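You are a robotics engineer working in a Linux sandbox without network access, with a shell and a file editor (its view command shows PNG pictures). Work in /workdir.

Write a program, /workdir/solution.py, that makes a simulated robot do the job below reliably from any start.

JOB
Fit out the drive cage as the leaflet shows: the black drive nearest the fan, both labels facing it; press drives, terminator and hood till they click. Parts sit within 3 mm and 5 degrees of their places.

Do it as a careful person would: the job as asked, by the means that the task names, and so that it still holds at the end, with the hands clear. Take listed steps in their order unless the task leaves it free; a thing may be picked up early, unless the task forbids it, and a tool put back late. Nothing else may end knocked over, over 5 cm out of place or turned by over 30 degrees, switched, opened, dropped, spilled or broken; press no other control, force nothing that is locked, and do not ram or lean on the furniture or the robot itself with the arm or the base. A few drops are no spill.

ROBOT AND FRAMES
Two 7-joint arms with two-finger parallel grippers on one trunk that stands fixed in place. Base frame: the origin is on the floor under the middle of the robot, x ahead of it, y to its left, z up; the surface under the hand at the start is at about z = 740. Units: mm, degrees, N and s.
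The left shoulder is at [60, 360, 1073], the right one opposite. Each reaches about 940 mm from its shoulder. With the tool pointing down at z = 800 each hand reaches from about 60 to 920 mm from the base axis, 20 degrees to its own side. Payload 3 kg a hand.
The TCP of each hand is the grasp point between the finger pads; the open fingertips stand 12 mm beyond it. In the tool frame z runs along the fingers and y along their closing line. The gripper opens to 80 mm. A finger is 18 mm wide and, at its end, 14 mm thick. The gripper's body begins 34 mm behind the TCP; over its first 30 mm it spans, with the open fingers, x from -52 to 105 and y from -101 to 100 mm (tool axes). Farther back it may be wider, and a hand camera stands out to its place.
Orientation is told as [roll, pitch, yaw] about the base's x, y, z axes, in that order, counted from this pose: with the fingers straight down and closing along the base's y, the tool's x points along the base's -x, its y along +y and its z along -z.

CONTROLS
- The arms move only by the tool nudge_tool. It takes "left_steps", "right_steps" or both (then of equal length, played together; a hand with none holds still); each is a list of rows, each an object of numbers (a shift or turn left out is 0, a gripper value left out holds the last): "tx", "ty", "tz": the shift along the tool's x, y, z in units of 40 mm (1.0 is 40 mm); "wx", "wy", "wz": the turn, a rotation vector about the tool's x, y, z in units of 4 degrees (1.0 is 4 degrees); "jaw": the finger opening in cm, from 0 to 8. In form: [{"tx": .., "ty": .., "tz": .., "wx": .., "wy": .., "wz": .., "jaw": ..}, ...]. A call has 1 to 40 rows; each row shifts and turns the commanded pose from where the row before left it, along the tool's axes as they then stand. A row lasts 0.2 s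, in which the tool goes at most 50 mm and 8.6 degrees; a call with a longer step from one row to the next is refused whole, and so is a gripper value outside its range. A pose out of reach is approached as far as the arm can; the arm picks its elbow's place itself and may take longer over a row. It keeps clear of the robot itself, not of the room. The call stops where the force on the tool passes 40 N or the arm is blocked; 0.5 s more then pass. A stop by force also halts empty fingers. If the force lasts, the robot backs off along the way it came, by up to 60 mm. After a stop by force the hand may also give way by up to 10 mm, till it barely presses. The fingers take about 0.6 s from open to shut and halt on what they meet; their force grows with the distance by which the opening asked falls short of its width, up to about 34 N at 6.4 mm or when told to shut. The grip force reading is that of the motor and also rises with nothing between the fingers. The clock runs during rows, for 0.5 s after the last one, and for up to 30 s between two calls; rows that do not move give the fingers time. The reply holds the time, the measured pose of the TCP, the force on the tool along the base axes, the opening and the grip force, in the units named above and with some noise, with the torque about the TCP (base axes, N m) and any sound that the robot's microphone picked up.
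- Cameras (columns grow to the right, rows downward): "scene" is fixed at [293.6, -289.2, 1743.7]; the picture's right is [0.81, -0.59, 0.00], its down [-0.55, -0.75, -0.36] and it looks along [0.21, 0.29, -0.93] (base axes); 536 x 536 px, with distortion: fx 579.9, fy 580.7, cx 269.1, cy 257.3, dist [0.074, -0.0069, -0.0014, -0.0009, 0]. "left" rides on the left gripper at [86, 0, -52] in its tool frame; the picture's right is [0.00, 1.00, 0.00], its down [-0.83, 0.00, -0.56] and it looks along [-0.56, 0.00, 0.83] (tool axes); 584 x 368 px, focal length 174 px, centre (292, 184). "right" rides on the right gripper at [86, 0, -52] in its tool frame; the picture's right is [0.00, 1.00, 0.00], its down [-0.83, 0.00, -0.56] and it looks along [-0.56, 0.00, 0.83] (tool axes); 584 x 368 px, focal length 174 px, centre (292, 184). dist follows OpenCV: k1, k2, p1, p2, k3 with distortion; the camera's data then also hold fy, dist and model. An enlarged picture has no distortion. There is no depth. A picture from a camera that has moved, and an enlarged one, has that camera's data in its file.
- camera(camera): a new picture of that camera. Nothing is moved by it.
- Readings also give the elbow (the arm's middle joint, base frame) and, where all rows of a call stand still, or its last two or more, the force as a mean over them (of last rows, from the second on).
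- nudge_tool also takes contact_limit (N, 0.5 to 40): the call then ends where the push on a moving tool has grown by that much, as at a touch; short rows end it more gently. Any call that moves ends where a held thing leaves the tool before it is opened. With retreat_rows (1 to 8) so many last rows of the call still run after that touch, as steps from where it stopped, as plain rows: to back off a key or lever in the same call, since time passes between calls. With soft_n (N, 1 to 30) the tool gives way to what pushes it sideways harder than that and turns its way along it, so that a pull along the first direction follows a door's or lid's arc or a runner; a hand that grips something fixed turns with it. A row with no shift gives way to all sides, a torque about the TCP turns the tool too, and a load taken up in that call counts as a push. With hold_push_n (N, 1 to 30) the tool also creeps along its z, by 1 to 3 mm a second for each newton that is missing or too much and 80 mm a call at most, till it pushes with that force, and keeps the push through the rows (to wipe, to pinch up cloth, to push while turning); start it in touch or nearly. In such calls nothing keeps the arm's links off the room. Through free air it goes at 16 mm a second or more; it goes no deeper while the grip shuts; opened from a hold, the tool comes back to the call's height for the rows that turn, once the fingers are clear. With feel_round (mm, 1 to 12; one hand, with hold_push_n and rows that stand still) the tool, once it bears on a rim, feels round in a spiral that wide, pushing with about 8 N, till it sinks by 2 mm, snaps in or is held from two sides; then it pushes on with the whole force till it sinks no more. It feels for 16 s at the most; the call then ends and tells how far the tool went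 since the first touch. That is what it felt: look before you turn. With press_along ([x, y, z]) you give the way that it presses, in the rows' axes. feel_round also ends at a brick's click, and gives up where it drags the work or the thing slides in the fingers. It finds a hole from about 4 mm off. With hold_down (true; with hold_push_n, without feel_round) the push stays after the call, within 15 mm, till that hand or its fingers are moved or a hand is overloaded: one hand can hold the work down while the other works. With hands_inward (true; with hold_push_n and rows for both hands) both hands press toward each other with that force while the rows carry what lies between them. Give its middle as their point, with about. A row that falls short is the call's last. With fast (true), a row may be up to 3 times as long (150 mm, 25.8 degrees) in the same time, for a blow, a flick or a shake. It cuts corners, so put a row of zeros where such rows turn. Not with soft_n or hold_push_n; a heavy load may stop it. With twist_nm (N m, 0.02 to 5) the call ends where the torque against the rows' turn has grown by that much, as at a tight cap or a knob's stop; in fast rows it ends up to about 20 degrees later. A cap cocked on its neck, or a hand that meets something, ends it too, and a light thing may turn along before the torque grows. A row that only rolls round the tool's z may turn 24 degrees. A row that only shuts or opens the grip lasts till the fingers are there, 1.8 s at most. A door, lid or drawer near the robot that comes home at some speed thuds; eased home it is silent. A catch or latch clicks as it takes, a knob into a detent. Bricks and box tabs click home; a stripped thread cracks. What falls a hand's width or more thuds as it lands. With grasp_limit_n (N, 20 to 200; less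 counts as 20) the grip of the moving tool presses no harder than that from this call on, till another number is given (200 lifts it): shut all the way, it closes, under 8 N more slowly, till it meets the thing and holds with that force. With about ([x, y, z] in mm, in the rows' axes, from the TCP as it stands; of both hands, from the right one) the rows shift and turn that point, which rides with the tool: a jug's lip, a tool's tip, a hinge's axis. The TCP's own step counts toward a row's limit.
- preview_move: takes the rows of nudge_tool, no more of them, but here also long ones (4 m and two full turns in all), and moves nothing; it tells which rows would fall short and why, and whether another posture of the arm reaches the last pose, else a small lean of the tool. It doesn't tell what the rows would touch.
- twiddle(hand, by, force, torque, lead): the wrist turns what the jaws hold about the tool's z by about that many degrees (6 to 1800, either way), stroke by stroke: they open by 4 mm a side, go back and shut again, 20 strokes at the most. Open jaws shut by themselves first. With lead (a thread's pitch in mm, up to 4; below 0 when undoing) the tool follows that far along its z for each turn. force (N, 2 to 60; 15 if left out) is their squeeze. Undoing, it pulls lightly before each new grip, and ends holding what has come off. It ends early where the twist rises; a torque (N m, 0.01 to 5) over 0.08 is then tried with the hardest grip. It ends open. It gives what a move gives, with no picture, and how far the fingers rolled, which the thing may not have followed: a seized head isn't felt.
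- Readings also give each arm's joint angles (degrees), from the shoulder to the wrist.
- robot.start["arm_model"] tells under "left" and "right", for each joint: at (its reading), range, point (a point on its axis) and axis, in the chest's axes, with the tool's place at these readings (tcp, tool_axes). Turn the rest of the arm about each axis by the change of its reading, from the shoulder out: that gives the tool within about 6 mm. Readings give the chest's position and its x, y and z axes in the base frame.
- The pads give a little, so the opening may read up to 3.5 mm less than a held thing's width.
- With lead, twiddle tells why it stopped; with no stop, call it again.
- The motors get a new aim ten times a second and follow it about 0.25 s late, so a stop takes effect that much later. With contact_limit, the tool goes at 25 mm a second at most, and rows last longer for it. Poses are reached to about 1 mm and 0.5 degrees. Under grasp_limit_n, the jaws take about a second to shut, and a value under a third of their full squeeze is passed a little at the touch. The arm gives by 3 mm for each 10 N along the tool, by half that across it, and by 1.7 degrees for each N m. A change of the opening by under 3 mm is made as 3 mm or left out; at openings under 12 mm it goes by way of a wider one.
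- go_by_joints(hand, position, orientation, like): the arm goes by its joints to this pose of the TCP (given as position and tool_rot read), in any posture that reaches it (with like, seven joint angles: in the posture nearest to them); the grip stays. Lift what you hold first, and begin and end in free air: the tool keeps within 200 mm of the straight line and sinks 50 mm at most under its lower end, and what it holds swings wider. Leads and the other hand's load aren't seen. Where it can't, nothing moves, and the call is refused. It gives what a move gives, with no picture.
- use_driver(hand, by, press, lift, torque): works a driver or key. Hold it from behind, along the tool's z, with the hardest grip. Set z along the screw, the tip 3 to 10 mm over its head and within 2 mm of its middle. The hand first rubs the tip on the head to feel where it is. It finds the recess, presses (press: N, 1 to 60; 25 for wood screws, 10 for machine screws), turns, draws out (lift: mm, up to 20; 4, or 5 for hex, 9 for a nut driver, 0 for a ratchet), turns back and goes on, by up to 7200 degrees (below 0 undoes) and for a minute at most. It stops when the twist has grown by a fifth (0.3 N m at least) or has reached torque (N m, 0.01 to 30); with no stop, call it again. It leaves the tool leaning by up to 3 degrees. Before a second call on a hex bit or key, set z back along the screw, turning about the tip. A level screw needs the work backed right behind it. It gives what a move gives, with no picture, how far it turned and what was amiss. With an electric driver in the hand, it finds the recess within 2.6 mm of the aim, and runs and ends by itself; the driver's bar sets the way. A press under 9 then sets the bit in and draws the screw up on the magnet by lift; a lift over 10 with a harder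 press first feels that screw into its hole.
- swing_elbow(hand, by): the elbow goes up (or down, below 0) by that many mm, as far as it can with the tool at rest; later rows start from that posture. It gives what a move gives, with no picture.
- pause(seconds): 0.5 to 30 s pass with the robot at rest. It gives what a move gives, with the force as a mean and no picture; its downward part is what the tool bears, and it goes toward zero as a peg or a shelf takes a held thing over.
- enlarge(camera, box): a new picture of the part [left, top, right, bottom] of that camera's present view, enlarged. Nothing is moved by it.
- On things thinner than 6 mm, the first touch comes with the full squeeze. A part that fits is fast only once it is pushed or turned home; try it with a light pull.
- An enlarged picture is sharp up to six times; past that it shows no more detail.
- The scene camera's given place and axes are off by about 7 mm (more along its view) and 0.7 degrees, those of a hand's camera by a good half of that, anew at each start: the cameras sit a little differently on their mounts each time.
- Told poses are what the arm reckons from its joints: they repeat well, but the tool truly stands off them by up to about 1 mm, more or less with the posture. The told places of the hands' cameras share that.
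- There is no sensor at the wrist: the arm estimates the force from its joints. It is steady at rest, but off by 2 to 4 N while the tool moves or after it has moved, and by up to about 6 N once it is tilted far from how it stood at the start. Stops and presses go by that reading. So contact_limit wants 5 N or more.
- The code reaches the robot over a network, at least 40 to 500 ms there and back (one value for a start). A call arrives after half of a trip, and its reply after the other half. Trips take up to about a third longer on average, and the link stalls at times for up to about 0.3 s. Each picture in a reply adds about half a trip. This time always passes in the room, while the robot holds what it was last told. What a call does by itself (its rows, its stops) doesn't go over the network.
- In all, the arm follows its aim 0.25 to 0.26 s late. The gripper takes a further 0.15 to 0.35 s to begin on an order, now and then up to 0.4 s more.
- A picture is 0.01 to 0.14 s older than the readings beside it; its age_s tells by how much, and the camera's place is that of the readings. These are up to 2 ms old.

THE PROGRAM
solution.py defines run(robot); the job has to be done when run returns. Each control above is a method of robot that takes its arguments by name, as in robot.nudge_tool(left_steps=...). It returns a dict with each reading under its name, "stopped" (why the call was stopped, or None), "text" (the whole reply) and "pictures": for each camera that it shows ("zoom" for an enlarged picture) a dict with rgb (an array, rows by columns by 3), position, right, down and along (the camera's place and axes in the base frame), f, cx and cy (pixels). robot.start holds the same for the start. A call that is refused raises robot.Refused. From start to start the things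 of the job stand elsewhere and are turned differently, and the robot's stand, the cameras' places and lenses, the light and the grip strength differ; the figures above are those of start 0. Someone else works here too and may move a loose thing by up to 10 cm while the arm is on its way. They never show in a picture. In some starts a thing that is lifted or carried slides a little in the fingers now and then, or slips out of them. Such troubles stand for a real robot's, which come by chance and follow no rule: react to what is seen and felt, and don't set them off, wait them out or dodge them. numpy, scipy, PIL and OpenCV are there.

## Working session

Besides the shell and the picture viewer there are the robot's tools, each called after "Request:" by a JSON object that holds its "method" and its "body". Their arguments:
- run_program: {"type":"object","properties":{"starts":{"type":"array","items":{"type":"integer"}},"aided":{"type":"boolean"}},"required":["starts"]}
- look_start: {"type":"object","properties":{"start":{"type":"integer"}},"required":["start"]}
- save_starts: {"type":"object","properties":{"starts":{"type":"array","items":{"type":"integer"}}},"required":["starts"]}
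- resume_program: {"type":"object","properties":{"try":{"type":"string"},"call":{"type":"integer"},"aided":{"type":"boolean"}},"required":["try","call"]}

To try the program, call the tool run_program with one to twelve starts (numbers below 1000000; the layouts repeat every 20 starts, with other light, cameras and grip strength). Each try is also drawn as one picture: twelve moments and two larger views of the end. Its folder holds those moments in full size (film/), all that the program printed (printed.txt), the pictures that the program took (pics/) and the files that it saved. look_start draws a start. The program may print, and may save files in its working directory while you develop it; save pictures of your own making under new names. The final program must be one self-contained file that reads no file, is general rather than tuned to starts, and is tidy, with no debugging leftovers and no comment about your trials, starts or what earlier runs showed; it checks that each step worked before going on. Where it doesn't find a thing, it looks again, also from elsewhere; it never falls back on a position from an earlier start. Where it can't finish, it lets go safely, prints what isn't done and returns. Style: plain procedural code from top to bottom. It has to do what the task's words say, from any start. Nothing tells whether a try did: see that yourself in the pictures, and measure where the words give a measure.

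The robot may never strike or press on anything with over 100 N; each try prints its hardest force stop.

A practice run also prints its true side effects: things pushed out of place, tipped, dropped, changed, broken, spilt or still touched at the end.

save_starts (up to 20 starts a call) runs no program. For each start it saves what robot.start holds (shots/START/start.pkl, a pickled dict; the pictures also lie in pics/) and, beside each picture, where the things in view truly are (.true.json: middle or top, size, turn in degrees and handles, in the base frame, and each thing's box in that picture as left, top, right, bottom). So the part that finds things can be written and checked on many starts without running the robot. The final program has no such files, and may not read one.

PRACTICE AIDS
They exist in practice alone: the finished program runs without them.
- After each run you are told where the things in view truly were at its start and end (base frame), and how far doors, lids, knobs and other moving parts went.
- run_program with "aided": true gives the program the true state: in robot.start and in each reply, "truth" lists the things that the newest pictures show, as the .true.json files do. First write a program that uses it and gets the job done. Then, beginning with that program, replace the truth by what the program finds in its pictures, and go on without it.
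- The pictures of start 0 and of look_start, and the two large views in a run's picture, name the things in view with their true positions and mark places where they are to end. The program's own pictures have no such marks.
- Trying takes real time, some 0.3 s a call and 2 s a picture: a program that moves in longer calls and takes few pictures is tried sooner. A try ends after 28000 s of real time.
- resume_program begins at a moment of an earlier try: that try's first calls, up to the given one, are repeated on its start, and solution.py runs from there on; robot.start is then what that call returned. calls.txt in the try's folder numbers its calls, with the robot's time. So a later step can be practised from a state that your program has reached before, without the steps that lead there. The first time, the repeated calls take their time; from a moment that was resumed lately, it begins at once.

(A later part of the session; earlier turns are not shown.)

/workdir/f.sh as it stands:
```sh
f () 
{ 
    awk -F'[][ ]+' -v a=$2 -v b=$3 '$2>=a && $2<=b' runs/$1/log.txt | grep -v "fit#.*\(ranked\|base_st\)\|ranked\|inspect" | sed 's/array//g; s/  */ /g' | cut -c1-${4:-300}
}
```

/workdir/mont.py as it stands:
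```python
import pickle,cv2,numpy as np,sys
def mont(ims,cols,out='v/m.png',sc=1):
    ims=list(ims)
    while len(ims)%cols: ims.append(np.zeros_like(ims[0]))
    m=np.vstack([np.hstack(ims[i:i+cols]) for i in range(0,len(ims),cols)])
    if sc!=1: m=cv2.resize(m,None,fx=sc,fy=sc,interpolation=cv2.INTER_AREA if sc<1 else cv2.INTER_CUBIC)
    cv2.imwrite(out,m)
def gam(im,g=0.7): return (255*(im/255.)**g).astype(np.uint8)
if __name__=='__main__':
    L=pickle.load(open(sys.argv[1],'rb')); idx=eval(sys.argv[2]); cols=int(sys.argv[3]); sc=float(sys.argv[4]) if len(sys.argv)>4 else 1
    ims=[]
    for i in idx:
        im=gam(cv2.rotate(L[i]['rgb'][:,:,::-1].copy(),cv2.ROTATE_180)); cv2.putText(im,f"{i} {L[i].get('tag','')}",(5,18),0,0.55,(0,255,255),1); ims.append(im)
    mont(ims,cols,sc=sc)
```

```bash
cd /workdir && . ./f.sh; f 048_start239 95 235 260 | head -120; cat ov.py
```

```text
[ 95 167] fit#43 measure rail pic34 f=289 share=0.72 d= [-0.33 0.53 -0.25 -0.24 -0.06 0.16]
[ 95 167] fit#44 measure rail pic34 f=289 share=0.73 d= [-0.42 0.53 -0.33 -0.24 -0.09 0.13]
[ 95 167] fit#45 measure rail pic34 f=289 share=0.73 d= [-0.54 0.54 -0.4 -0.23 -0.13 0.12]
[ 95 167] measure -> err [-0.21 -0.54 0.07] tilt 0/0 at [ 636. -84. 1001.] zrow [-0. -0. 1.]
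[ 99 173] fit#47 measure rail pic35 f=292 share=0.73 d= [-0.4 0.85 0.2 -0.12 0.02 0.01]
[ 99 173] fit#48 measure rail pic35 f=292 share=0.73 d= [-0.34 0.85 0.23 -0.13 0.03 0.01]
[ 99 173] fit#49 measure rail pic35 f=292 share=0.73 d= [-0.48 0.86 0.16 -0.12 -0.01 -0. ]
[ 99 173] measure -> err [-0.37 -0.63 -0.38] tilt 0/0 at [636. -82. 965.] zrow [-0. -0. 1.]
[100 174] align -> (([ -0.02, -0.27, 131.24, -0.16, -0.09, 0.02]), 'sag', 1, [31, 34, 9, 76, -5, 71, 54])
[101 180] nudge left 40 7 F [1.3, 1.2, 0.9] w 0.0 z 945.8 !!stopped in row 25 (left hand): the held thing left the tool; the commanded pose is now the measured one 
[101 180] TROUBLE in sink the rail 2 slipped out of the fingers
[101 180] TROUBLE in insert the rail 2 slipped out of the fingers
[101 180] TROUBLE in install the rail 2 slipped out of the fingers
[101 180] PRINT Trouble: the rail 2 slipped out of the fingers.
[101 180] install =========== rail 2
[102 180] fit#52 seated rail pic36 f=380 share=0.71 d= [-0.15 -0.51 0.18 0.09 -0.15 -0.24]
[102 180] fit#53 seated rail pic36 f=380 share=0.69 d= [ 0.08 -0.87 0.54 0.02 -0.35 -0.21]
[102 180] seated -> True
[102 180] install =========== rail 3
[102 180] next_leg -> ('', 'right', 'cost', 3.7, 'w', 4, 'skew', ([ 0., -0., 0.]), 'lean', [25, 25], 'to', 'cage', ([-51.1, 25. , 20. , 0. , 0. , 0. ]), 'tool on part', ([ -2. , 0. , 143.68, 0. , -25. , -90. ]))
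[108 193] fit#55 check_part rail pic38 f=400 share=0.78 d= [-0.29 0.17 -0. -0.05 0.01 0.22]
[108 193] fit#56 check_part rail pic38 f=400 share=0.77 d= [-0.1 0.08 -0.23 -0.12 0.1 0.22]
[113 200] way_up -> [0. 0. 1.]
[115 202] jaws -> (0, 3.3)
[116 207] pick -> ('right', 'w', 3.3, 'F', [-0.2, 2.1, 0.2], ([ -2. , 0.17, 143.8 , 0. , -24.8 , -90. ]), 'sag', 2, [39, 49, 8, 68, -34, 53, 74])
[118 211] fit#57 measure rail pic39 f=222 share=0.74 d= [-1.05 -0.89 -0.08 0.28 -0.01 -0.32]
[118 211] fit#58 measure rail pic39 f=222 share=0.73 d= [-1.07 -0.9 -0.09 0.28 -0.01 -0.31]
[118 211] fit#59 measure rail pic39 f=222 share=0.82 d= [-6.9 -1.06 -2.5 0.15 -2. 0.18]
[118 211] measure -> err [ 2.78 2.24 -2.36] tilt 2/1 at [ 663. -179. 1000.] zrow [-0.01 0.04 1. ]
[124 219] fit#61 measure rail pic40 f=225 share=0.90 d= [ 0.02 0.02 -0.11 0.12 -0.12 0.12]
[124 219] fit#62 measure rail pic40 f=225 share=0.89 d= [-0.04 0.02 -0.14 0.12 -0.14 0.12]
[124 219] fit#63 measure rail pic40 f=225 share=0.86 d= [-0.15 0.05 -0.15 0.1 -0.18 0. ]
[124 219] measure -> err [ 2.41 1.75 -2.97] tilt 0/2 at [ 660. -179. 964.] zrow [-0.01 0.01 1. ]
[126 222] align -> (([ 0.23, -0.12, 130.69, 0.28, 0.37, 0. ]), 'sag', 0, [7, 5, 9, 127, -6, 21, 7])
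[127 226] nudge right 39 7 F [0.8, 1.7, 0.2] w 3.3 z 997.8 TOUCH 
[128 227] nudge right 32 8 F [1.3, 1.6, 2.0] w 3.3 z 997.7 TOUCH 
[129 229] nudge right 32 11 F [2.9, 3.4, 1.9] w 3.3 z 997.2 TOUCH 
[129 229] sink -> 91.3
[131 233] fit#65 measure rail pic41 f=225 share=0.79 d= [-0.02 -0.1 -0.2 0.16 -0.05 -0.19]
[131 233] fit#66 measure rail pic41 f=225 share=0.81 d= [-0.08 -0.14 -0.23 0.15 -0.06 0.07]
[131 233] fit#67 measure rail pic41 f=225 share=0.81 d= [-0.27 -0.14 -0.26 0.16 -0.13 0.06]
[131 233] measure -> err [ 2.57 1.33 -3.26] tilt 0/2 at [ 660. -179. 964.] zrow [-0.01 0.01 1. ]
[131 233] align -> (([ 0.22, -0.14, 130.81, 0.29, 0.27, 0.06]), 'sag', 0, [7, 5, 10, 127, -5, 21, 6])
[132 237] nudge right 40 7 F [0.9, 1.6, -1.9] w 3.3 z 1000.9 TOUCH 
[133 239] nudge right 32 8 F [0.2, 3.1, 2.4] w 3.3 z 999.5 TOUCH 
[134 240] nudge right 32 11 F [0.9, 3.0, 2.4] w 3.3 z 998.4 TOUCH 
[134 240] sink -> 92.2
[136 245] fit#69 measure rail pic42 f=225 share=0.82 d= [-0.33 -0.12 0.17 -0.03 0.16 -0.16]
[136 245] fit#70 measure rail pic42 f=225 share=0.81 d= [-0.33 -0.11 0.18 -0.03 0.15 -0.23]
[136 245] fit#71 measure rail pic42 f=225 share=0.81 d= [-0.47 -0.11 0.15 -0.03 0.11 -0.24]
[136 245] measure -> err [ 2.81 2.32 -2.62] tilt 0/2 at [ 661. -179. 964.] zrow [-0.01 -0. 1. ]
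[139 248] align -> (([ 0.68, 0.16, 131.42, -0.34, 0.2 , 0.14]), 'sag', 1, [7, 5, 9, 128, -6, 21, 7])
[140 251] nudge right 40 7 F [1.1, 1.0, 1.7] w 3.3 z 1005.3 TOUCH 
[141 253] nudge right 33 8 F [-0.2, -0.3, 2.5] w 3.3 z 1003.6 TOUCH 
[142 255] nudge right 33 11 F [1.7, 0.3, 2.6] w 3.3 z 1001.5 TOUCH 
[142 255] sink -> 95.6
[144 258] fit#73 measure rail pic43 f=225 share=0.86 d= [-0.77 -0.15 -0.19 0.49 0.48 0.08]
[144 258] fit#74 measure rail pic43 f=225 share=0.86 d= [-0.84 -0.15 -0.22 0.49 0.46 0.08]
[144 258] fit#75 measure rail pic43 f=225 share=0.86 d= [-1.12 -0.1 -0.29 0.44 0.4 0.07]
[144 258] measure -> err [ 2.72 1.48 -2.71] tilt 1/2 at [ 659. -179. 963.] zrow [-0.01 -0. 1. ]
[147 261] align -> (([ 0.6 , 0.08, 130.94, -0.13, 0.64, 0.25]), 'sag', 0, [7, 4, 9, 128, -5, 21, 7])
[148 265] nudge right 40 7 F [-0.6, 1.8, 0.8] w 3.3 z 1005.7 TOUCH 
[149 267] nudge right 33 8 F [-1.0, 2.2, 2.2] w 3.3 z 1004.3 TOUCH 
[150 268] nudge right 33 11 F [-0.3, 1.9, 2.0] w 3.3 z 1003.8 TOUCH 
[150 268] sink -> 97.7
[152 272] fit#77 measure rail pic44 f=225 share=0.93 d= [-0.83 0.1 -0.35 0.09 0.52 0.1 ]
[152 272] fit#78 measure rail pic44 f=225 share=0.92 d= [-0.94 0.09 -0.41 0.09 0.49 0.09]
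[152 272] fit#79 measure rail pic44 f=225 share=0.93 d= [-1.37 0.06 -0.5 0.1 0.37 0.11]
[152 272] measure -> err [ 3.06 1.41 -3.23] tilt 1/3 at [ 659. -180. 964.] zrow [-0.01 -0.01 1. ]
[155 275] align -> (([ -0.06, -0.72, 131.39, -0.34, 0.4 , 0.43]), 'sag', 0, [7, 4, 9, 128, -5, 21, 7])
[156 278] nudge right 40 7 F [2.4, 3.3, 2.2] w 3.3 z 1007.8 TOUCH 
[157 280] nudge right 34 8 F [2.1, 2.3, 2.6] w 3.3 z 1007.3 TOUCH 
[158 282] nudge right 33 11 F [1.8, 2.9, 3.2] w 3.3 z 1006.3 TOUCH 
[158 282] sink -> 100.1
[160 285] fit#81 measure rail pic45 f=225 share=0.82 d= [-1.16 0.03 -0.46 0.2 0.77 -0.25]
[160 285] fit#82 measure rail pic45 f=225 share=0.81 d= [-1.33 0.03 -0.55 0.19 0.72 -0.25]
[160 285] fit#83 measure rail pic45 f=225 share=0.82 d= [-1.85 0.01 -0.65 0.19 0.59 -0.23]
[160 285] measure -> err [ 3.69 1.52 -3.19] tilt 1/3 at [ 658. -179. 965.] zrow [-0.01 -0.01 1. ]
[164 289] align -> (([ 0.19, 0.67, 131.3 , 0.06, 0.24, -0.21]), 'sag', 0, [7, 4, 9, 128, -5, 22, 7])
[165 292] nudge right 40 7 F [-0.9, 2.6, 3.6] w 3.3 z 1005.6 TOUCH 
[166 294] nudge right 32 8 F [-0.9, 2.5, 0.5] w 3.3 z 1003.8 TOUCH 
[167 296] nudge right 33 11 F [0.2, 2.1, 1.6] w 3.3 z 1002.7 TOUCH 
[167 296] sink -> 96.3
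[168 300] TROUBLE in insert the rail 3 does not go home
[168 300] TROUBLE in install the rail 3 does not go home
[168 300] PRINT Trouble: the rail 3 does not go home.
[168 300] put_back right
[170 303] fit#85 measure rail pic46 f=225 share=0.96 d= [-1.33 -0.11 -0.54 0.22 1.31 0.06]
[170 303] fit#86 measure rail pic46 f=225 share=0.95 d= [-1.67 -0.08 -0.75 0.2 1.22 0.05]
[170 303] fit#87 measure rail pic46 f=225 share=0.93 d= [-2.36 -0.09 -0.94 0.2 1.04 0.03]
[170 303] measure -> err [ 3.76 0.3 -3.19] tilt 1/3 at [ 669. 167. 1001.] zrow [-0. -0.01 1. ]
[175 314] fit#89 measure rail pic47 f=262 share=0.87 d= [ 1.61 0.1 -1.02 0.05 -0.02 -0.12]
[175 314] fit#90 measure rail pic47 f=262 share=0.85 d= [-0.22 0.14 -2.35 -0.01 -0.47 -0.19]
[175 314] fit#91 measure rail pic47 f=262 share=0.82 d= [-1.33 0.07 -2.61 0.02 -0.87 -0.28]
[175 314] measure -> err [ 2.99 -0.6 -2.47] tilt 0/2 at [667. 166. 866.] zrow [0. 0. 1.]
[178 317] align -> (([-0.24, 0.47, 43.94, 0.01, -0.08, -0.19]), 'sag', 1, [40, 47, 7, 71, -34, 52, 76])
[179 322] nudge right 22 7 F [0.5, 2.2, 2.6] w 3.3 z 901.8 TOUCH 
[179 322] sink -> 4.5
[181 326] fit#93 measure rail pic48 f=259 share=0.85 d= [ 1.36 0.51 -0.59 0.13 -0.1 -0.09]
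[181 326] fit#94 measure rail pic48 f=259 share=0.86 d= [-0.35 0.46 -2.13 0.14 -0.45 -0.17]
[181 326] fit#95 measure rail pic48 f=259 share=0.86 d= [-1.31 0.38 -2.33 0.18 -0.8 -0.22]
[181 326] measure -> err [ 3.16 0.08 -2.2 ] tilt 1/2 at [669. 166. 868.] zrow [-0.01 0.01 1. ]
[184 329] align -> (([ 0.02, 0.82, 43.98, 0.29, 0.37, 0.16]), 'sag', 2, [40, 48, 7, 70, -34, 52, 76])
[185 333] nudge right 22 7 F [1.1, 0.8, 3.1] w 3.3 z 903.4 TOUCH 
[185 333] sink -> 6.5
[187 337] fit#97 measure rail pic49 f=260 share=0.81 d= [ 1.27 0.14 -0.47 0.38 -0.23 -0.08]
[187 337] fit#98 measure rail pic49 f=260 share=0.81 d= [-0.2 0.16 -2.55 0.35 -0.36 -0.21]
[187 337] fit#99 measure rail pic49 f=260 share=0.83 d= [6.27 0.19 0.1 0.4 1.65 0.19]
[187 337] measure -> err [ 3.31 -0.26 -2.22] tilt 1/2 at [668. 167. 866.] zrow [-0.01 0.01 1. ]
[191 341] align -> (([-0.54, -0.28, 43.73, 0.11, 0.16, -0.04]), 'sag', 2, [40, 47, 6, 71, -33, 52, 76])
[192 345] nudge right 22 7 F [1.1, 1.0, 0.9] w 3.3 z 906.8 TOUCH 
[193 346] nudge right 9 8 F [1.2, -0.4, 2.2] w 3.3 z 905.4 TOUCH 
[194 348] nudge right 9 11 F [1.9, -1.1, 2.3] w 3.3 z 904.0 TOUCH 
[194 348] sink -> 7.5
[196 352] fit#101 measure rail pic50 f=258 share=0.76 d= [ 1.3 -0.01 -1.04 0.41 0.17 -0.04]
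[196 352] fit#102 measure rail pic50 f=258 share=0.74 d= [-0.18 -0.02 -1.95 0.39 -0.21 -0.12]
[196 352] fit#103 measure rail pic50 f=258 share=0.75 d= [-1.69 -0.06 -2.56 0.39 -0.69 -0.16]
[196 352] measure -> err [ 3.67 0.28 -2.83] tilt 1/3 at [669. 166. 867.] zrow [-0. -0.01 1. ]
[200 355] fit#105 measure rail pic51 f=259 share=0.86 d= [ 0.89 0.12 -0.29 0.27 -0.12 -0.04]
[200 355] fit#106 measure rail pic51 f=259 share=0.85 d= [-0.43 0.13 -2.22 0.24 -0.23 -0.12]
"""ov.py run fit-indices cols [scale]: overlay of logged fits"""
import pickle,sys,glob
from main import *
from mont import mont,gam
def load(run):
    d=glob.glob(f'/workdir/runs/{run}*')[0]
    return pickle.load(open(d+'/dbg.pkl','rb'))
def pic(D,n):
    p=D['pics'][n];shot=dict(rgb=cv2.imdecode(p['rgb'],1),f=p['f'],cx=p['centre'][0]+.5,cy=p['centre'][1]+.5)
    return dict(prepare(shot,p['pose'],[(solid(hand_blocks(max(p['width'],0),2)),p['tool'])]),n=n,clarity=p.get('clarity',1))
def scene(F): return [(SHAPES[n],p) for n,p in F['scene']]
def draw(pic,items,sc=1.5,text=''):
    im=cv2.resize(gam(pic['rgb'][:,:,::-1].copy()),None,fx=sc,fy=sc,interpolation=cv2.INTER_CUBIC)
    for shape,pose,scn in items:
        pts,px,n,step,w=edges_in(pic,shape,pose,scn)
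        if not len(px): continue
        pl,st=matches(pic,px,n,step,5);ok=(st*np.exp(-.5*(pl/1.2)**2)).max(1)
        for p,o,ww in zip(px,ok,w):
            q=((p+.5)*sc-.5)
            cv2.circle(im,(int(q[0]*16),int(q[1]*16)),int(5+12*ww),(0,255,0) if o>.4 else (255,0,255),-1,cv2.LINE_AA,4)
    im=cv2.rotate(im,cv2.ROTATE_180);cv2.putText(im,text,(5,18),0,0.55,(0,255,255),1);return im
if __name__=='__main__':
    D=load(sys.argv[1]);ims=[];sc=float(sys.argv[4]) if len(sys.argv)>4 else 1.5
    for g in eval(sys.argv[2]):
        if isinstance(g,str): ims.append(draw(pic(D,int(g)),[],sc,'pic'+g));continue
        Fs=[D['fits'][i] for i in np.atleast_1d(g)]
        for n in Fs[0]['pics']:
            ims.append(draw(pic(D,n),[(SHAPES[F['name']],F['pose'],scene(F)) for F in Fs if F['name']!='set'],sc,f"{g} pic{n} "+' '.join(f"{F['name']} {F['share']:.2f}" for F in Fs)))
    mont(ims,int(sys.argv[3]))
```

```bash
cd /workdir && cp bak_c11b/solution.py solution.py && python3 ov.py 048_start239 "[57,59,61,77]" 2 1.5 && sed -n 1,200p p4_plan.py
```

```text
# -------------------------------------------------------------------------------------------- looking

# The share of its edges that has to show for a thing to count as seen: where the cage's own edges could be taken
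# for it, anywhere else, where it is expected, and at the least.
PLAIN, SURE, FAIR, FAINT = .6, .5, .45, .42


def look(hand, points=None):
    """A picture from the hand's camera, enlarged to these points."""
    arm = ARMS[hand]
    zoom, middle = 1, arm["size"] / 2
    if points is not None:
        lens = dict(pose=tool(hand) @ arm["camera"] @ arm["mount"], f=arm["lens"]["f"],
                    centre=np.array([arm["lens"]["cx"], arm["lens"]["cy"]]))
        pixels = np.clip(project(lens, points), 0, arm["size"])
        zoom = np.clip((arm["size"] / (np.ptp(pixels, axis=0) + 16)).min(), 1, 5)
        middle = (pixels.min(0) + pixels.max(0)) / 2
    if zoom < 1.1:
        shot = call("camera", camera=hand)["pictures"][hand]
    else:
        half = arm["size"] / zoom / 2
        middle = np.clip(middle, half, arm["size"] - half)
        shot = call("enlarge", camera=hand, box=np.r_[middle - half, middle + half].tolist())["pictures"]["zoom"]
    screen = [(solid(hand_blocks(max(NOW[hand + "_width"], 0), 2)), tool(hand))]
    picture = prepare(dict(shot, rgb=shot["rgb"] * arm["balance"]), camera_pose(shot) @ arm["mount"], screen)
    return dict(picture, clarity=arm["clarity"])


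def scene_without(*names):
    """The shapes and poses of all other things, those in the hands too."""
    held = {arm["held"]: tool(hand) @ arm["grip"] for hand, arm in ARMS.items() if arm["held"]}
    return [(shape_of(name), pose) for name, pose in {**WORLD, **held}.items() if name not in names]


def besides(name):
    return {other: pose for other, pose in WORLD.items() if other != name}


def riders(base):
    return [name for name in WORLD if BASE.get(name) == base]


def shift_base(base, pose):
    """Note a new pose of the cage or a holder; the parts on it go along."""
    for name in riders(base):
        WORLD[name] = standing(pose) @ inv(standing(WORLD[base])) @ WORLD[name]
    WORLD[base] = pose


def viewpoint(hand, target, span, yaw=0, pitch=0):
    """A tool pose above all things with the target `span` from the camera, clear of the fingers in the picture."""
    x, y, _ = target - ARMS[hand]["shoulder"]
    pose = frame(angles=(0, pitch, np.degrees(np.arctan2(y, x)) + yaw)) @ DOWN
    pose = frame(target - carry(pose, ARMS[hand]["camera"][:3, 3] + span * np.array([-.35, 0, .94]))) @ pose
    pose[1, 3] = max(pose[1, 3], NOW["wall"] + 150)
    return within_reach(hand, aloft(pose, load_of(hand)), 690)


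def best_match(shape, guesses, picture, scene, spread):
    fits = [fit(shape, guess, [picture], scene, spread) for guess in guesses]
    return max(fits, key=lambda result: result[1], default=(None, 0))


def refine(name, guess, picture, spreads, axes=None):
    """Fit a thing within ever wider doubts; a wider one counts only if it explains the picture clearly better."""
    fits = [fit(shape_of(name), guess, [picture], scene_without(name), spread, axes) for spread in spreads]
    return fits[np.argmax([share - .05 * np.sqrt(rank) for rank, (_, share) in enumerate(fits)])]


def cuts(name, pose):
    """How many edge points have to cut into the table or another thing if a part lies at about this pose."""
    shape, counts = shape_of(name), []
    near = [(other, place) for other, place in scene_without(name)
            if distance(other, carry(inv(place) @ pose, shape["points"][::5])).min() < 15]
    if any(other is shape and np.linalg.norm(carry(place - pose, middle_of(shape))) < 14 for other, place in near):
        return len(shape["points"])
    for shift in ((0, 0, 3), (2, 0, 3), (-2, 0, 3), (0, 2, 3), (0, -2, 3)):
        moved = frame(shift) @ pose
        counts.append((carry(moved, shape["points"])[:, 2] < TABLE - 3).sum())
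        for other, place in near:
            counts[-1] += (distance(other, carry(inv(place) @ moved, shape["points"])) < -.3).sum()
            counts[-1] += (distance(shape, carry(inv(moved) @ place, other["points"])) < -.3).sum()
        if counts[-1] < 4:
            break
    return min(counts)


def in_view(name, pose, picture):
    """Whether other things hide less than half of a part."""
    shown, whole = (edges_in(picture, shape_of(name), pose, scene)[4].sum() for scene in (scene_without(name), []))
    return shown > whole / 2


def discover(hand, base, around, load):
    """Find the cage or a holder, with this load of parts, round a spot, from one standpoint after another."""
    shape = joined([(SHAPES[base], np.eye(4))] + [(shape_of(name), place) for name, place in load.items()])
    for shift, yaw in (((0, 0), 0), ((-40, 120), -25), ((-40, -120), 25), ((80, 0), 0)):
        spot = np.r_[np.add(around[:2], shift), TABLE]
        travel(hand, viewpoint(hand, spot, 480, yaw), 80)
        scene, picture = scene_without(*WORLD), look(hand)
        guesses = search(shape, TABLE, picture, spot, 280, 6)
        pose, share = best_match(shape, guesses, picture, scene, (5, 5, 5, .6, .6, 2))
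        if share > FAINT:
            pose, share = fit(shape, pose, [look(hand, carry(pose, shape["points"]))], scene, (3, 3, 3, .6, .6, 1))
            if share > SURE:
                return standing(pose)
    raise Trouble(f"the {base} was not found")


def base_stands(base, picture):
    """Whether the cage or a holder shows about where it was; if so, its pose is brought up to date."""
    spread = (2.5, 2.5, .4, .15, .15, 1)
    pose, share = fit(SHAPES[base], standing(WORLD[base]), [picture], scene_without(base), spread)
    if share > FAIR:
        shift_base(base, pose)
    return share > FAIR


def find_again(hand, base):
    """Search for the cage or a holder that may have been moved; a loaded hand leaves the cage to the other one."""
    searcher = OTHER[hand] if ARMS[hand]["held"] and base == "cage" else hand
    load = {name: inv(WORLD[base]) @ WORLD[name] for name in riders(base)}
    pose = discover(searcher, base, WORLD[base][:3, 3], load)
    if gap_between(base, pose, WORLD[base]) > 4:
        shift_base(base, pose)


def check_part(hand, name):
    """Look at a part that is about to be taken, and note its pose; it has to be about where it was."""
    before = WORLD[name]
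    picture = look(hand, outline(name, before))
    axes = frame(outline(name, before).mean(0))
    seen, share = refine(name, before, picture, [(2, 2, .05, .05, .05, 2), (4, 4, 2, 3, 3, 3)], axes)
    if share > SURE:
        WORLD[name] = seen
    if gap_between(name, before, seen) > 8 if share > SURE else BASE[name]:
        BASE[name] = None
        raise Trouble(f"the {name} is not where it was")


def gap_between(name, first, second):
    return np.linalg.norm(outline(name, first) - outline(name, second), axis=1).max()


def calibrate(hand):
    """Find how the camera sits on the hand, by the cage as seen from several sides, and how clearly it shows edges."""
    cage, views, shares = WORLD["cage"], [], []
    for yaw, pitch in ((0, 15), (-55, 0), (-35, -30), (0, 0), (35, -30), (55, 0)):
        travel(hand, viewpoint(hand, carry(cage, (10, -20, 90)), 270, yaw, pitch))
        picture = look(hand, carry(cage, SHAPES["cage"]["points"]))
        seen, share = fit(SHAPES["cage"], cage, [picture], scene_without("cage"), (6, 6, 6, 1.5, 1.5, 1.5))
        if share > SURE:
            views.append((picture, seen))
            shares.append(share)
    if len(views) < 4:
        raise Trouble("the cage did not show from enough sides")
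    marks = SHAPES["cage"]["points"][::150]

    def misses(x):
        place = cage @ twist(x[6:])
        pixels = [project(picture, carry(seen, marks))
                  - project(dict(picture, pose=picture["pose"] @ twist(x[:6])), carry(place, marks))
                  for picture, seen in views]
        return np.r_[np.ravel(pixels) / 1.5, x[:6] / (4, 4, 6, .6, .6, .6), x[8:11] / (.1, .03, .03)]

    result = least_squares(misses, np.zeros(12), loss="soft_l1")
    if np.sqrt((result.fun[:-9].reshape(len(views), -1) ** 2).mean(1)).max() > 1.3:
        raise Trouble("the views of the cage do not agree")
    ARMS[hand]["mount"] = ARMS[hand]["mount"] @ twist(result.x[:6])
    ARMS[hand]["clarity"] = min(ARMS[hand]["clarity"] * np.mean(shares) / .7, 1)
    WORLD["cage"] = standing(cage @ twist(result.x[6:]))


def take_stock(hand, holder, around):
    """Find a holder and its parts."""
    stock = STOCK[holder]
    WORLD[holder] = discover(hand, holder, around, {name: place for name, place in stock.items() if name != "hood"})
    for name, place in stock.items():
        WORLD[name], BASE[name] = WORLD[holder] @ place, holder
    travel(hand, viewpoint(hand, carry(WORLD[holder], (0, 0, 70)), 340))
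    picture = look(hand, np.concatenate([outline(name, WORLD[name]) for name in (holder, *stock)]))
    for name in stock:
        seen, share = fit(shape_of(name), WORLD[name], [picture], scene_without(name), (2, 2, .05, .05, .05, 2))
        if share < FAINT:
            seek(name)
        else:
            WORLD[name] = seen


def ranked(name, guesses, pictures, doubt):
    """The fitted guesses with their ratings, best first; poses that are hidden, float or cut into things rate low."""
    shape, scene, results = shape_of(name), scene_without(name), []
    spread = np.repeat((1, 150 / np.linalg.norm(shape["high"] - shape["low"])), 3) * doubt
    for guess in guesses:
        pose, share = fit(shape, guess, pictures, scene, spread)
        shown = sorted(edges_in(picture, shape, pose, scene)[4].sum() / len(shape["points"]) for picture in pictures)
        amiss = min(cuts(name, pose), 60) / 300 + .2 * (cuts(name, raised(pose, -12)) == 0)
        for seat in HINTS.get(name, ())[1:]:
```

View /workdir/v/m.png

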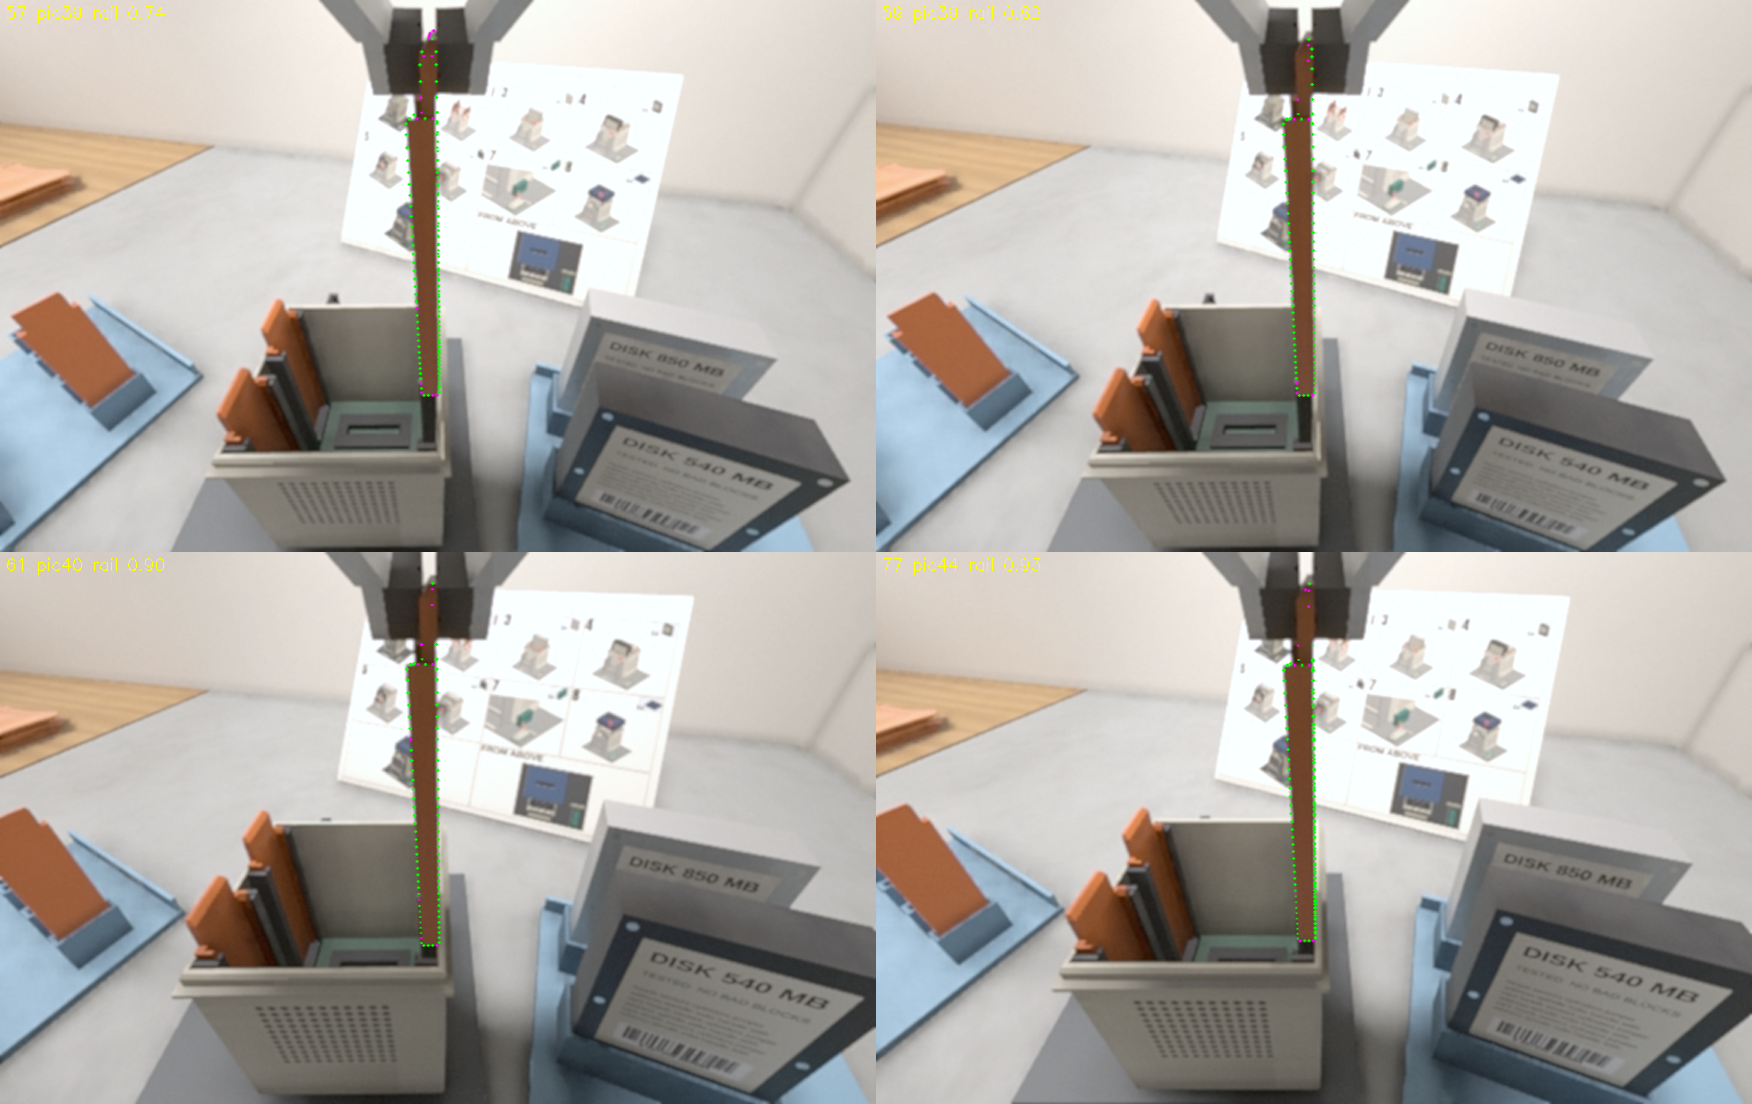

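```bash
cd /workdir && cat debug.py hooks.py | head -230; ls runs | tail -80 | tr '\n' ' '
```

```text
# ================================================================== DEBUG HOOKS (dev builds only)
import builtins, os, pickle, sys, time, traceback, copy
DBG = dict(n=0, calls=0, log=open("log.txt", "w"), fits=[], t0=time.time(), pics={}, mute=0)
np.set_printoptions(precision=2, suppress=True, linewidth=200)
def L(*a):
    builtins.print(f"[{DBG['calls']:3d} {NOW.get('time', 0):5.0f}]", *a, file=DBG["log"], flush=True)
_call, _fit, _look, _run = call, fit, look, run
def call(control, **k):
    try: r = _call(control, **k)
    except Trouble as e:
        DBG["calls"] += 1; L("REFUSED", e); raise
    DBG["calls"] += 1
    if control == "nudge_tool":
        h = "left" if "left_steps" in k else "right"
        extra = {x: r[x] for x in r if not x.startswith(("left", "right", "chest", "head", "stop")) and x not in ("time", "text", "pictures", "truth")}
        st = r["stopped"] or ""
        st = "TOUCH" if "as much as was asked" in st else "!!" + st[:260] if st else ""
        if st or extra or "hold_push_n" in k:
            L("  nudge", h, len(k[h + "_steps"]), k.get("contact_limit", "push%s" % k["hold_push_n"] if "hold_push_n" in k else ""), "F", r[h + "_force"], "w", r[h + "_width"], "z", r[h + "_position"][2], st, extra or "")
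    return r
def look(hand, points=None):
    p = _look(hand, points); DBG["n"] += 1; p["n"] = DBG["n"]
    DBG["pics"][p["n"]] = {k: v for k, v in p.items() if k not in ("slopes", "screen", "tint", "faint", "rgb")} | dict(rgb=cv2.imencode(".png", np.clip(p["rgb"], 0, 255).round().astype(np.uint8))[1], tool=tool(hand), width=NOW[hand + "_width"], hand=hand, truth=NOW.get("truth"), mount=ARMS[hand]["mount"])
    return p
def _name(shape):
    return next((k for k, s in SHAPES.items() if s is shape), "set")
def fit(shape, guess, pictures, scene, spread, axes=None):
    pose, share = _fit(shape, guess, pictures, scene, spread, axes)
    ax = axes if axes is not None else guess @ frame((shape["low"] + shape["high"]) / 2)
    who = sys._getframe(1).f_code.co_name
    if who == 'refine': who = sys._getframe(2).f_code.co_name
    if not DBG["mute"]:
        L(f"  fit#{len(DBG['fits'])} {who} {_name(shape)} pic{pictures[0].get('n')} f={pictures[0]['f']:.0f} share={share:.2f} d=", untwist(inv(ax) @ pose @ inv(guess) @ ax))
        DBG["fits"].append(dict(name=_name(shape), guess=guess, pose=pose, share=share, pics=[p.get("n") for p in pictures], scene=[(_name(s), p) for s, p in scene], spread=spread, axes=axes, who=who))
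    return pose, share
def _trace(fname, show=lambda *a, **k: "", after=None, mute=0):
    f = globals()[fname]
    def g(*a, **k):
        if show is not None: L(fname, show(*a, **k))
        DBG["mute"] += mute
        try: r = f(*a, **k)
        except Trouble as e:
            L("TROUBLE in", fname, e); raise
        finally: DBG["mute"] -= mute
        if after: L(" ", fname, "->", after(r, *a, **k))
        return r
    globals()[fname] = g
def _st(p): return np.r_[p[:3, 3], Rotation.from_matrix(p[:3, :3]).as_euler("xyz", degrees=True)]
exec(open("/workdir/hooks.py").read())
def run(robot):
    try:
        if os.path.exists("/workdir/RESUME"):
            globals()["robot"] = robot; exec(open("/workdir/RESUME").read(), globals())
        else:
            _run(robot)
    except Exception:
        L(traceback.format_exc()); print(traceback.format_exc()[-400:])
    finally:
        pickle.dump(dict(pics=DBG["pics"], fits=DBG["fits"]), open("dbg.pkl", "wb"))
        L("end real", round(time.time() - DBG["t0"]), "clicks", NOW.get("clicks"), "MB", __import__("resource").getrusage(0).ru_maxrss // 1024)
        print("real s", round(time.time() - DBG["t0"]), "pics", DBG["n"], "clicks", NOW.get("clicks"))
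def _snap(tag):
    pickle.dump(copy.deepcopy(dict(ARMS=ARMS, WORLD=WORLD, BASE=BASE, CLICKED=CLICKED, HINTS=HINTS, keep={k: NOW.get(k) for k in ("clicks", "wall", "back")})), open(f"state_{DBG['calls']}.pkl", "wb")); return tag
def _sag(h): return "sag", round(posture(h, tool(h))[0][2] - NOW[h + "_elbow"][2]), np.array(NOW[h + "_joint angles"]).round().astype(int).tolist()
_trace("best_match", None, lambda r, shape, g, *a, **k: (_name(shape), len(g), None if r[0] is None else _st(r[0]), round(float(r[1]), 2)), 1)
_trace("calibrate", lambda h: h, lambda r, h: (untwist(ARMS[h]["mount"]), _st(WORLD["cage"])))
_trace("take_stock", lambda h, n, a: n)
_trace("discover", lambda h, n, *a: n)
def _tru(name, pose):
    TN = {'rail':'guide rail','fan':'fan cassette','filter':'dust filter','terminator':'terminator','hood':'cage hood','black drive':'black disk drive','silver drive':'silver disk drive'}
    c = outline(name, pose).mean(0); T = [t for t in NOW.get("truth") or [] if t["name"] == TN[kind(name)] and "centre" in t]
    if not T: return "no truth"
    t = min(T, key=lambda t: np.linalg.norm(c - t["centre"]))
    return f"err {c - t['centre']} tilt {np.degrees(np.arccos(np.clip(pose[2, 2], -1, 1))):.0f}/{t.get('tilt')} at {c.round()} zrow {pose[2, :3]}"
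_trace("seek", lambda n: n, lambda r, n: _tru(n, WORLD[n]))
_trace("inspect", None, lambda r, n, p: r)
_trace("ranked", None, lambda r, n, g, *a: (len(g), [(round(float(x), 2), _tru(n, p)[:44]) for p, x in r[:4]]), 1)
_trace("drag", lambda n: n, lambda r, n: _tru(n, WORLD[n]))
_trace("way_up", None, lambda r, *a: r)
_trace("next_leg", None, lambda r, n, g: _snap("no way") if not r[0] else (_snap(""), r[0]["hand"], "cost", round(float(r[0]["cost"]), 1), "w", round(float(r[0]["width"])), "skew", untwist(inv(r[0]["after"]) @ r[0]["before"])[3:], "lean", [round(float(np.degrees(np.arccos(np.clip(-(p @ r[0]["after"])[2, 2], -1, 1))))) for p in (WORLD[n], pose_of(r[1][0]) @ r[1][1])], "to", r[1][0], _st(r[1][1]), "tool on part", _st(r[0]["after"] @ DOWN)))
_trace("measure", None, lambda r, h, b, s: _tru(ARMS[h]["held"], tool(h) @ ARMS[h]["grip"]))
_trace("straighten", None, lambda r, h: _sag(h)) if 0 else None
_trace("put_back", lambda h: h)
_trace("install", lambda n, *a: _snap("=========== " + n))
_trace("pick", None, lambda r, n, w, g: (lambda h: (h, "w", NOW[h + "_width"], "F", NOW[h + "_force"], _st(inv(ARMS[h]["grip"]) @ DOWN), *_sag(h)))(w["hand"]))
_trace("align", None, lambda r, h, b, s: (untwist(inv(pose_of(b) @ s) @ tool(h) @ ARMS[h]["grip"]), *_sag(h)))
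_trace("insert", None, lambda r, h, b, s: untwist(inv(pose_of(b) @ s) @ tool(h) @ ARMS[h]["grip"]))
_trace("press", None, lambda r, h, *a: (untwist(inv(WORLD["cage"] @ SEATS[ARMS[h]["held"]]) @ tool(h) @ ARMS[h]["grip"]), NOW[h + "_force"]))
_trace("bear", None, lambda r, h, f: (np.round(NOW[h + "_force"] - f, 1), round(f[2]), untwist(inv(ARMS[h]["goal"]) @ tool(h) @ ARMS[h]["grip"])))
_trace("seated", None, lambda r, *a: r)
_trace("lower", None, lambda r, h, z: (round(tool(h)[2, 3] - z, 1), NOW[h + "_force"]))
_trace("sink", None, lambda r, *a: round(r, 1))
FRAC = (.05, 1.05)
# ---- practice drops: /workdir/DROPS holds a python expression -> set of names, given rng
if os.path.exists("/workdir/DROPS"):
    _follow, _insert, _wake = follow, insert, wake
    def wake(robot):
        _wake(robot)
        DBG["rng"] = rng = np.random.default_rng(int(abs(hash(tuple(np.round(robot.start["pictures"]["left"]["position"], 2)))) % 2**31))
        DBG["drops"] = set(eval(open("/workdir/DROPS").read(), dict(globals(), rng=rng))); L("DROPS", DBG["drops"])
    def insert(hand, base, seat):
        if ARMS[hand]["held"] in DBG.get("drops", ()):
            DBG["drops"].remove(ARMS[hand]["held"]); DBG["frac"] = DBG["rng"].uniform(*FRAC)
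        return _insert(hand, base, seat)
    def follow(hand, poses, jaw=None, **o):
        if DBG.get("frac") and ARMS[hand]["held"]:
            k = min(int(DBG.pop("frac") * len(poses)), len(poses)); L("DROP at row", k, "of", len(poses))
            poses = (list(poses) + [poses[-1]] * 4)[:k + 4]; arm = ARMS[hand]
            for first in range(0, len(poses), 40):
                batch = poses[first:first + 40]
                rows = [dict(zip(("tx", "ty", "tz", "wx", "wy", "wz"), (untwist(inv(a) @ b) / (40, 40, 40, 4, 4, 4)).tolist())) for a, b in zip([arm["aim"]] + batch, batch)]
                if first <= k - 1 < first + 40: rows[k - 1 - first]["jaw"] = min(arm["width"] / 10 + .8, 8)
                st = call("nudge_tool", **{hand + "_steps": rows})["stopped"]; arm["aim"] = tool(hand) if st else batch[-1]
                if st: break
            return _follow(hand, [arm["aim"]], 0)
        return _follow(hand, poses, jaw, **o)

if os.path.exists("/workdir/ONLY"):
    _fit_out = fit_out
    def fit_out(to_do):
        to_do[:] = eval(open("/workdir/ONLY").read()); return _fit_out(to_do)
import builtins, warnings
warnings.filterwarnings("ignore", message="Gimbal")
def print(*a):
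    L("PRINT", *a)
    if not str(a[0]).startswith("Trouble"): builtins.print(*a)
def restore(path):
    NOW.update(robot.start, robot=robot); S = pickle.load(open(path, "rb"))
    for h in ARMS: ARMS[h]["aim"] = tool(h)
    for k in ("WORLD", "BASE", "HINTS"): globals()[k].update(S[k])
    CLICKED.update(S["CLICKED"]); NOW.update(S["keep"])
    for h in ARMS: ARMS[h].update({k: v for k, v in S["ARMS"][h].items() if k != "aim"})
_glide = glide
def glide(hand, poses, jaw=None):
    try: _glide(hand, poses, jaw)
    except Trouble as e:
        if "arrive" in str(e): L("GLIDE", hand, "want", _st(poses[-1] @ DOWN), "is", _st(tool(hand) @ DOWN), NOW[hand + "_joint angles"], NOW[hand + "_force"], posture(hand, poses[-1])[2:], NOW["text"][:300])
        raise
if os.path.exists("/workdir/DROPS"):
    _attempt = attempt; DBG["fails"] = {}
    def attempt(step, *a):
        if _attempt(step, *a): return True
        if step is not install: return False
        DBG["fails"][a[0]] = DBG["fails"].get(a[0], 0) + 1
        if DBG["fails"][a[0]] >= 5: L("GIVEUP", a[0]); return True
        return False
_trace("jaws", None, lambda r, h, o: (o, r))
036_start17 037_start124 037_start125 037_start126 037_start127 037_start128 037_start129 037_start130 037_start131 037_start132 037_start133 037_start134 037_start135 038_start216 038_start217 038_start218 038_start219 038_start220 038_start221 038_start222 038_start223 038_start224 038_start225 038_start226 038_start227 039_start220 040_start220 041_start220 042_start220 043_start220 043_start221 043_start226 044_start140 044_start141 044_start142 044_start143 044_start144 044_start145 044_start146 044_start147 044_start148 044_start149 044_start150 044_start151 045_start152 045_start153 045_start154 045_start155 045_start156 045_start157 045_start158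 045_start159 045_start160 045_start161 045_start162 045_start163 046_start164 046_start165 046_start166 046_start167 046_start168 046_start169 046_start170 046_start171 047_start228 047_start229 047_start230 047_start231 047_start232 047_start233 047_start234 047_start235 047_start236 047_start237 047_start238 047_start239 048_start231 048_start236 048_start238 048_start239 
```

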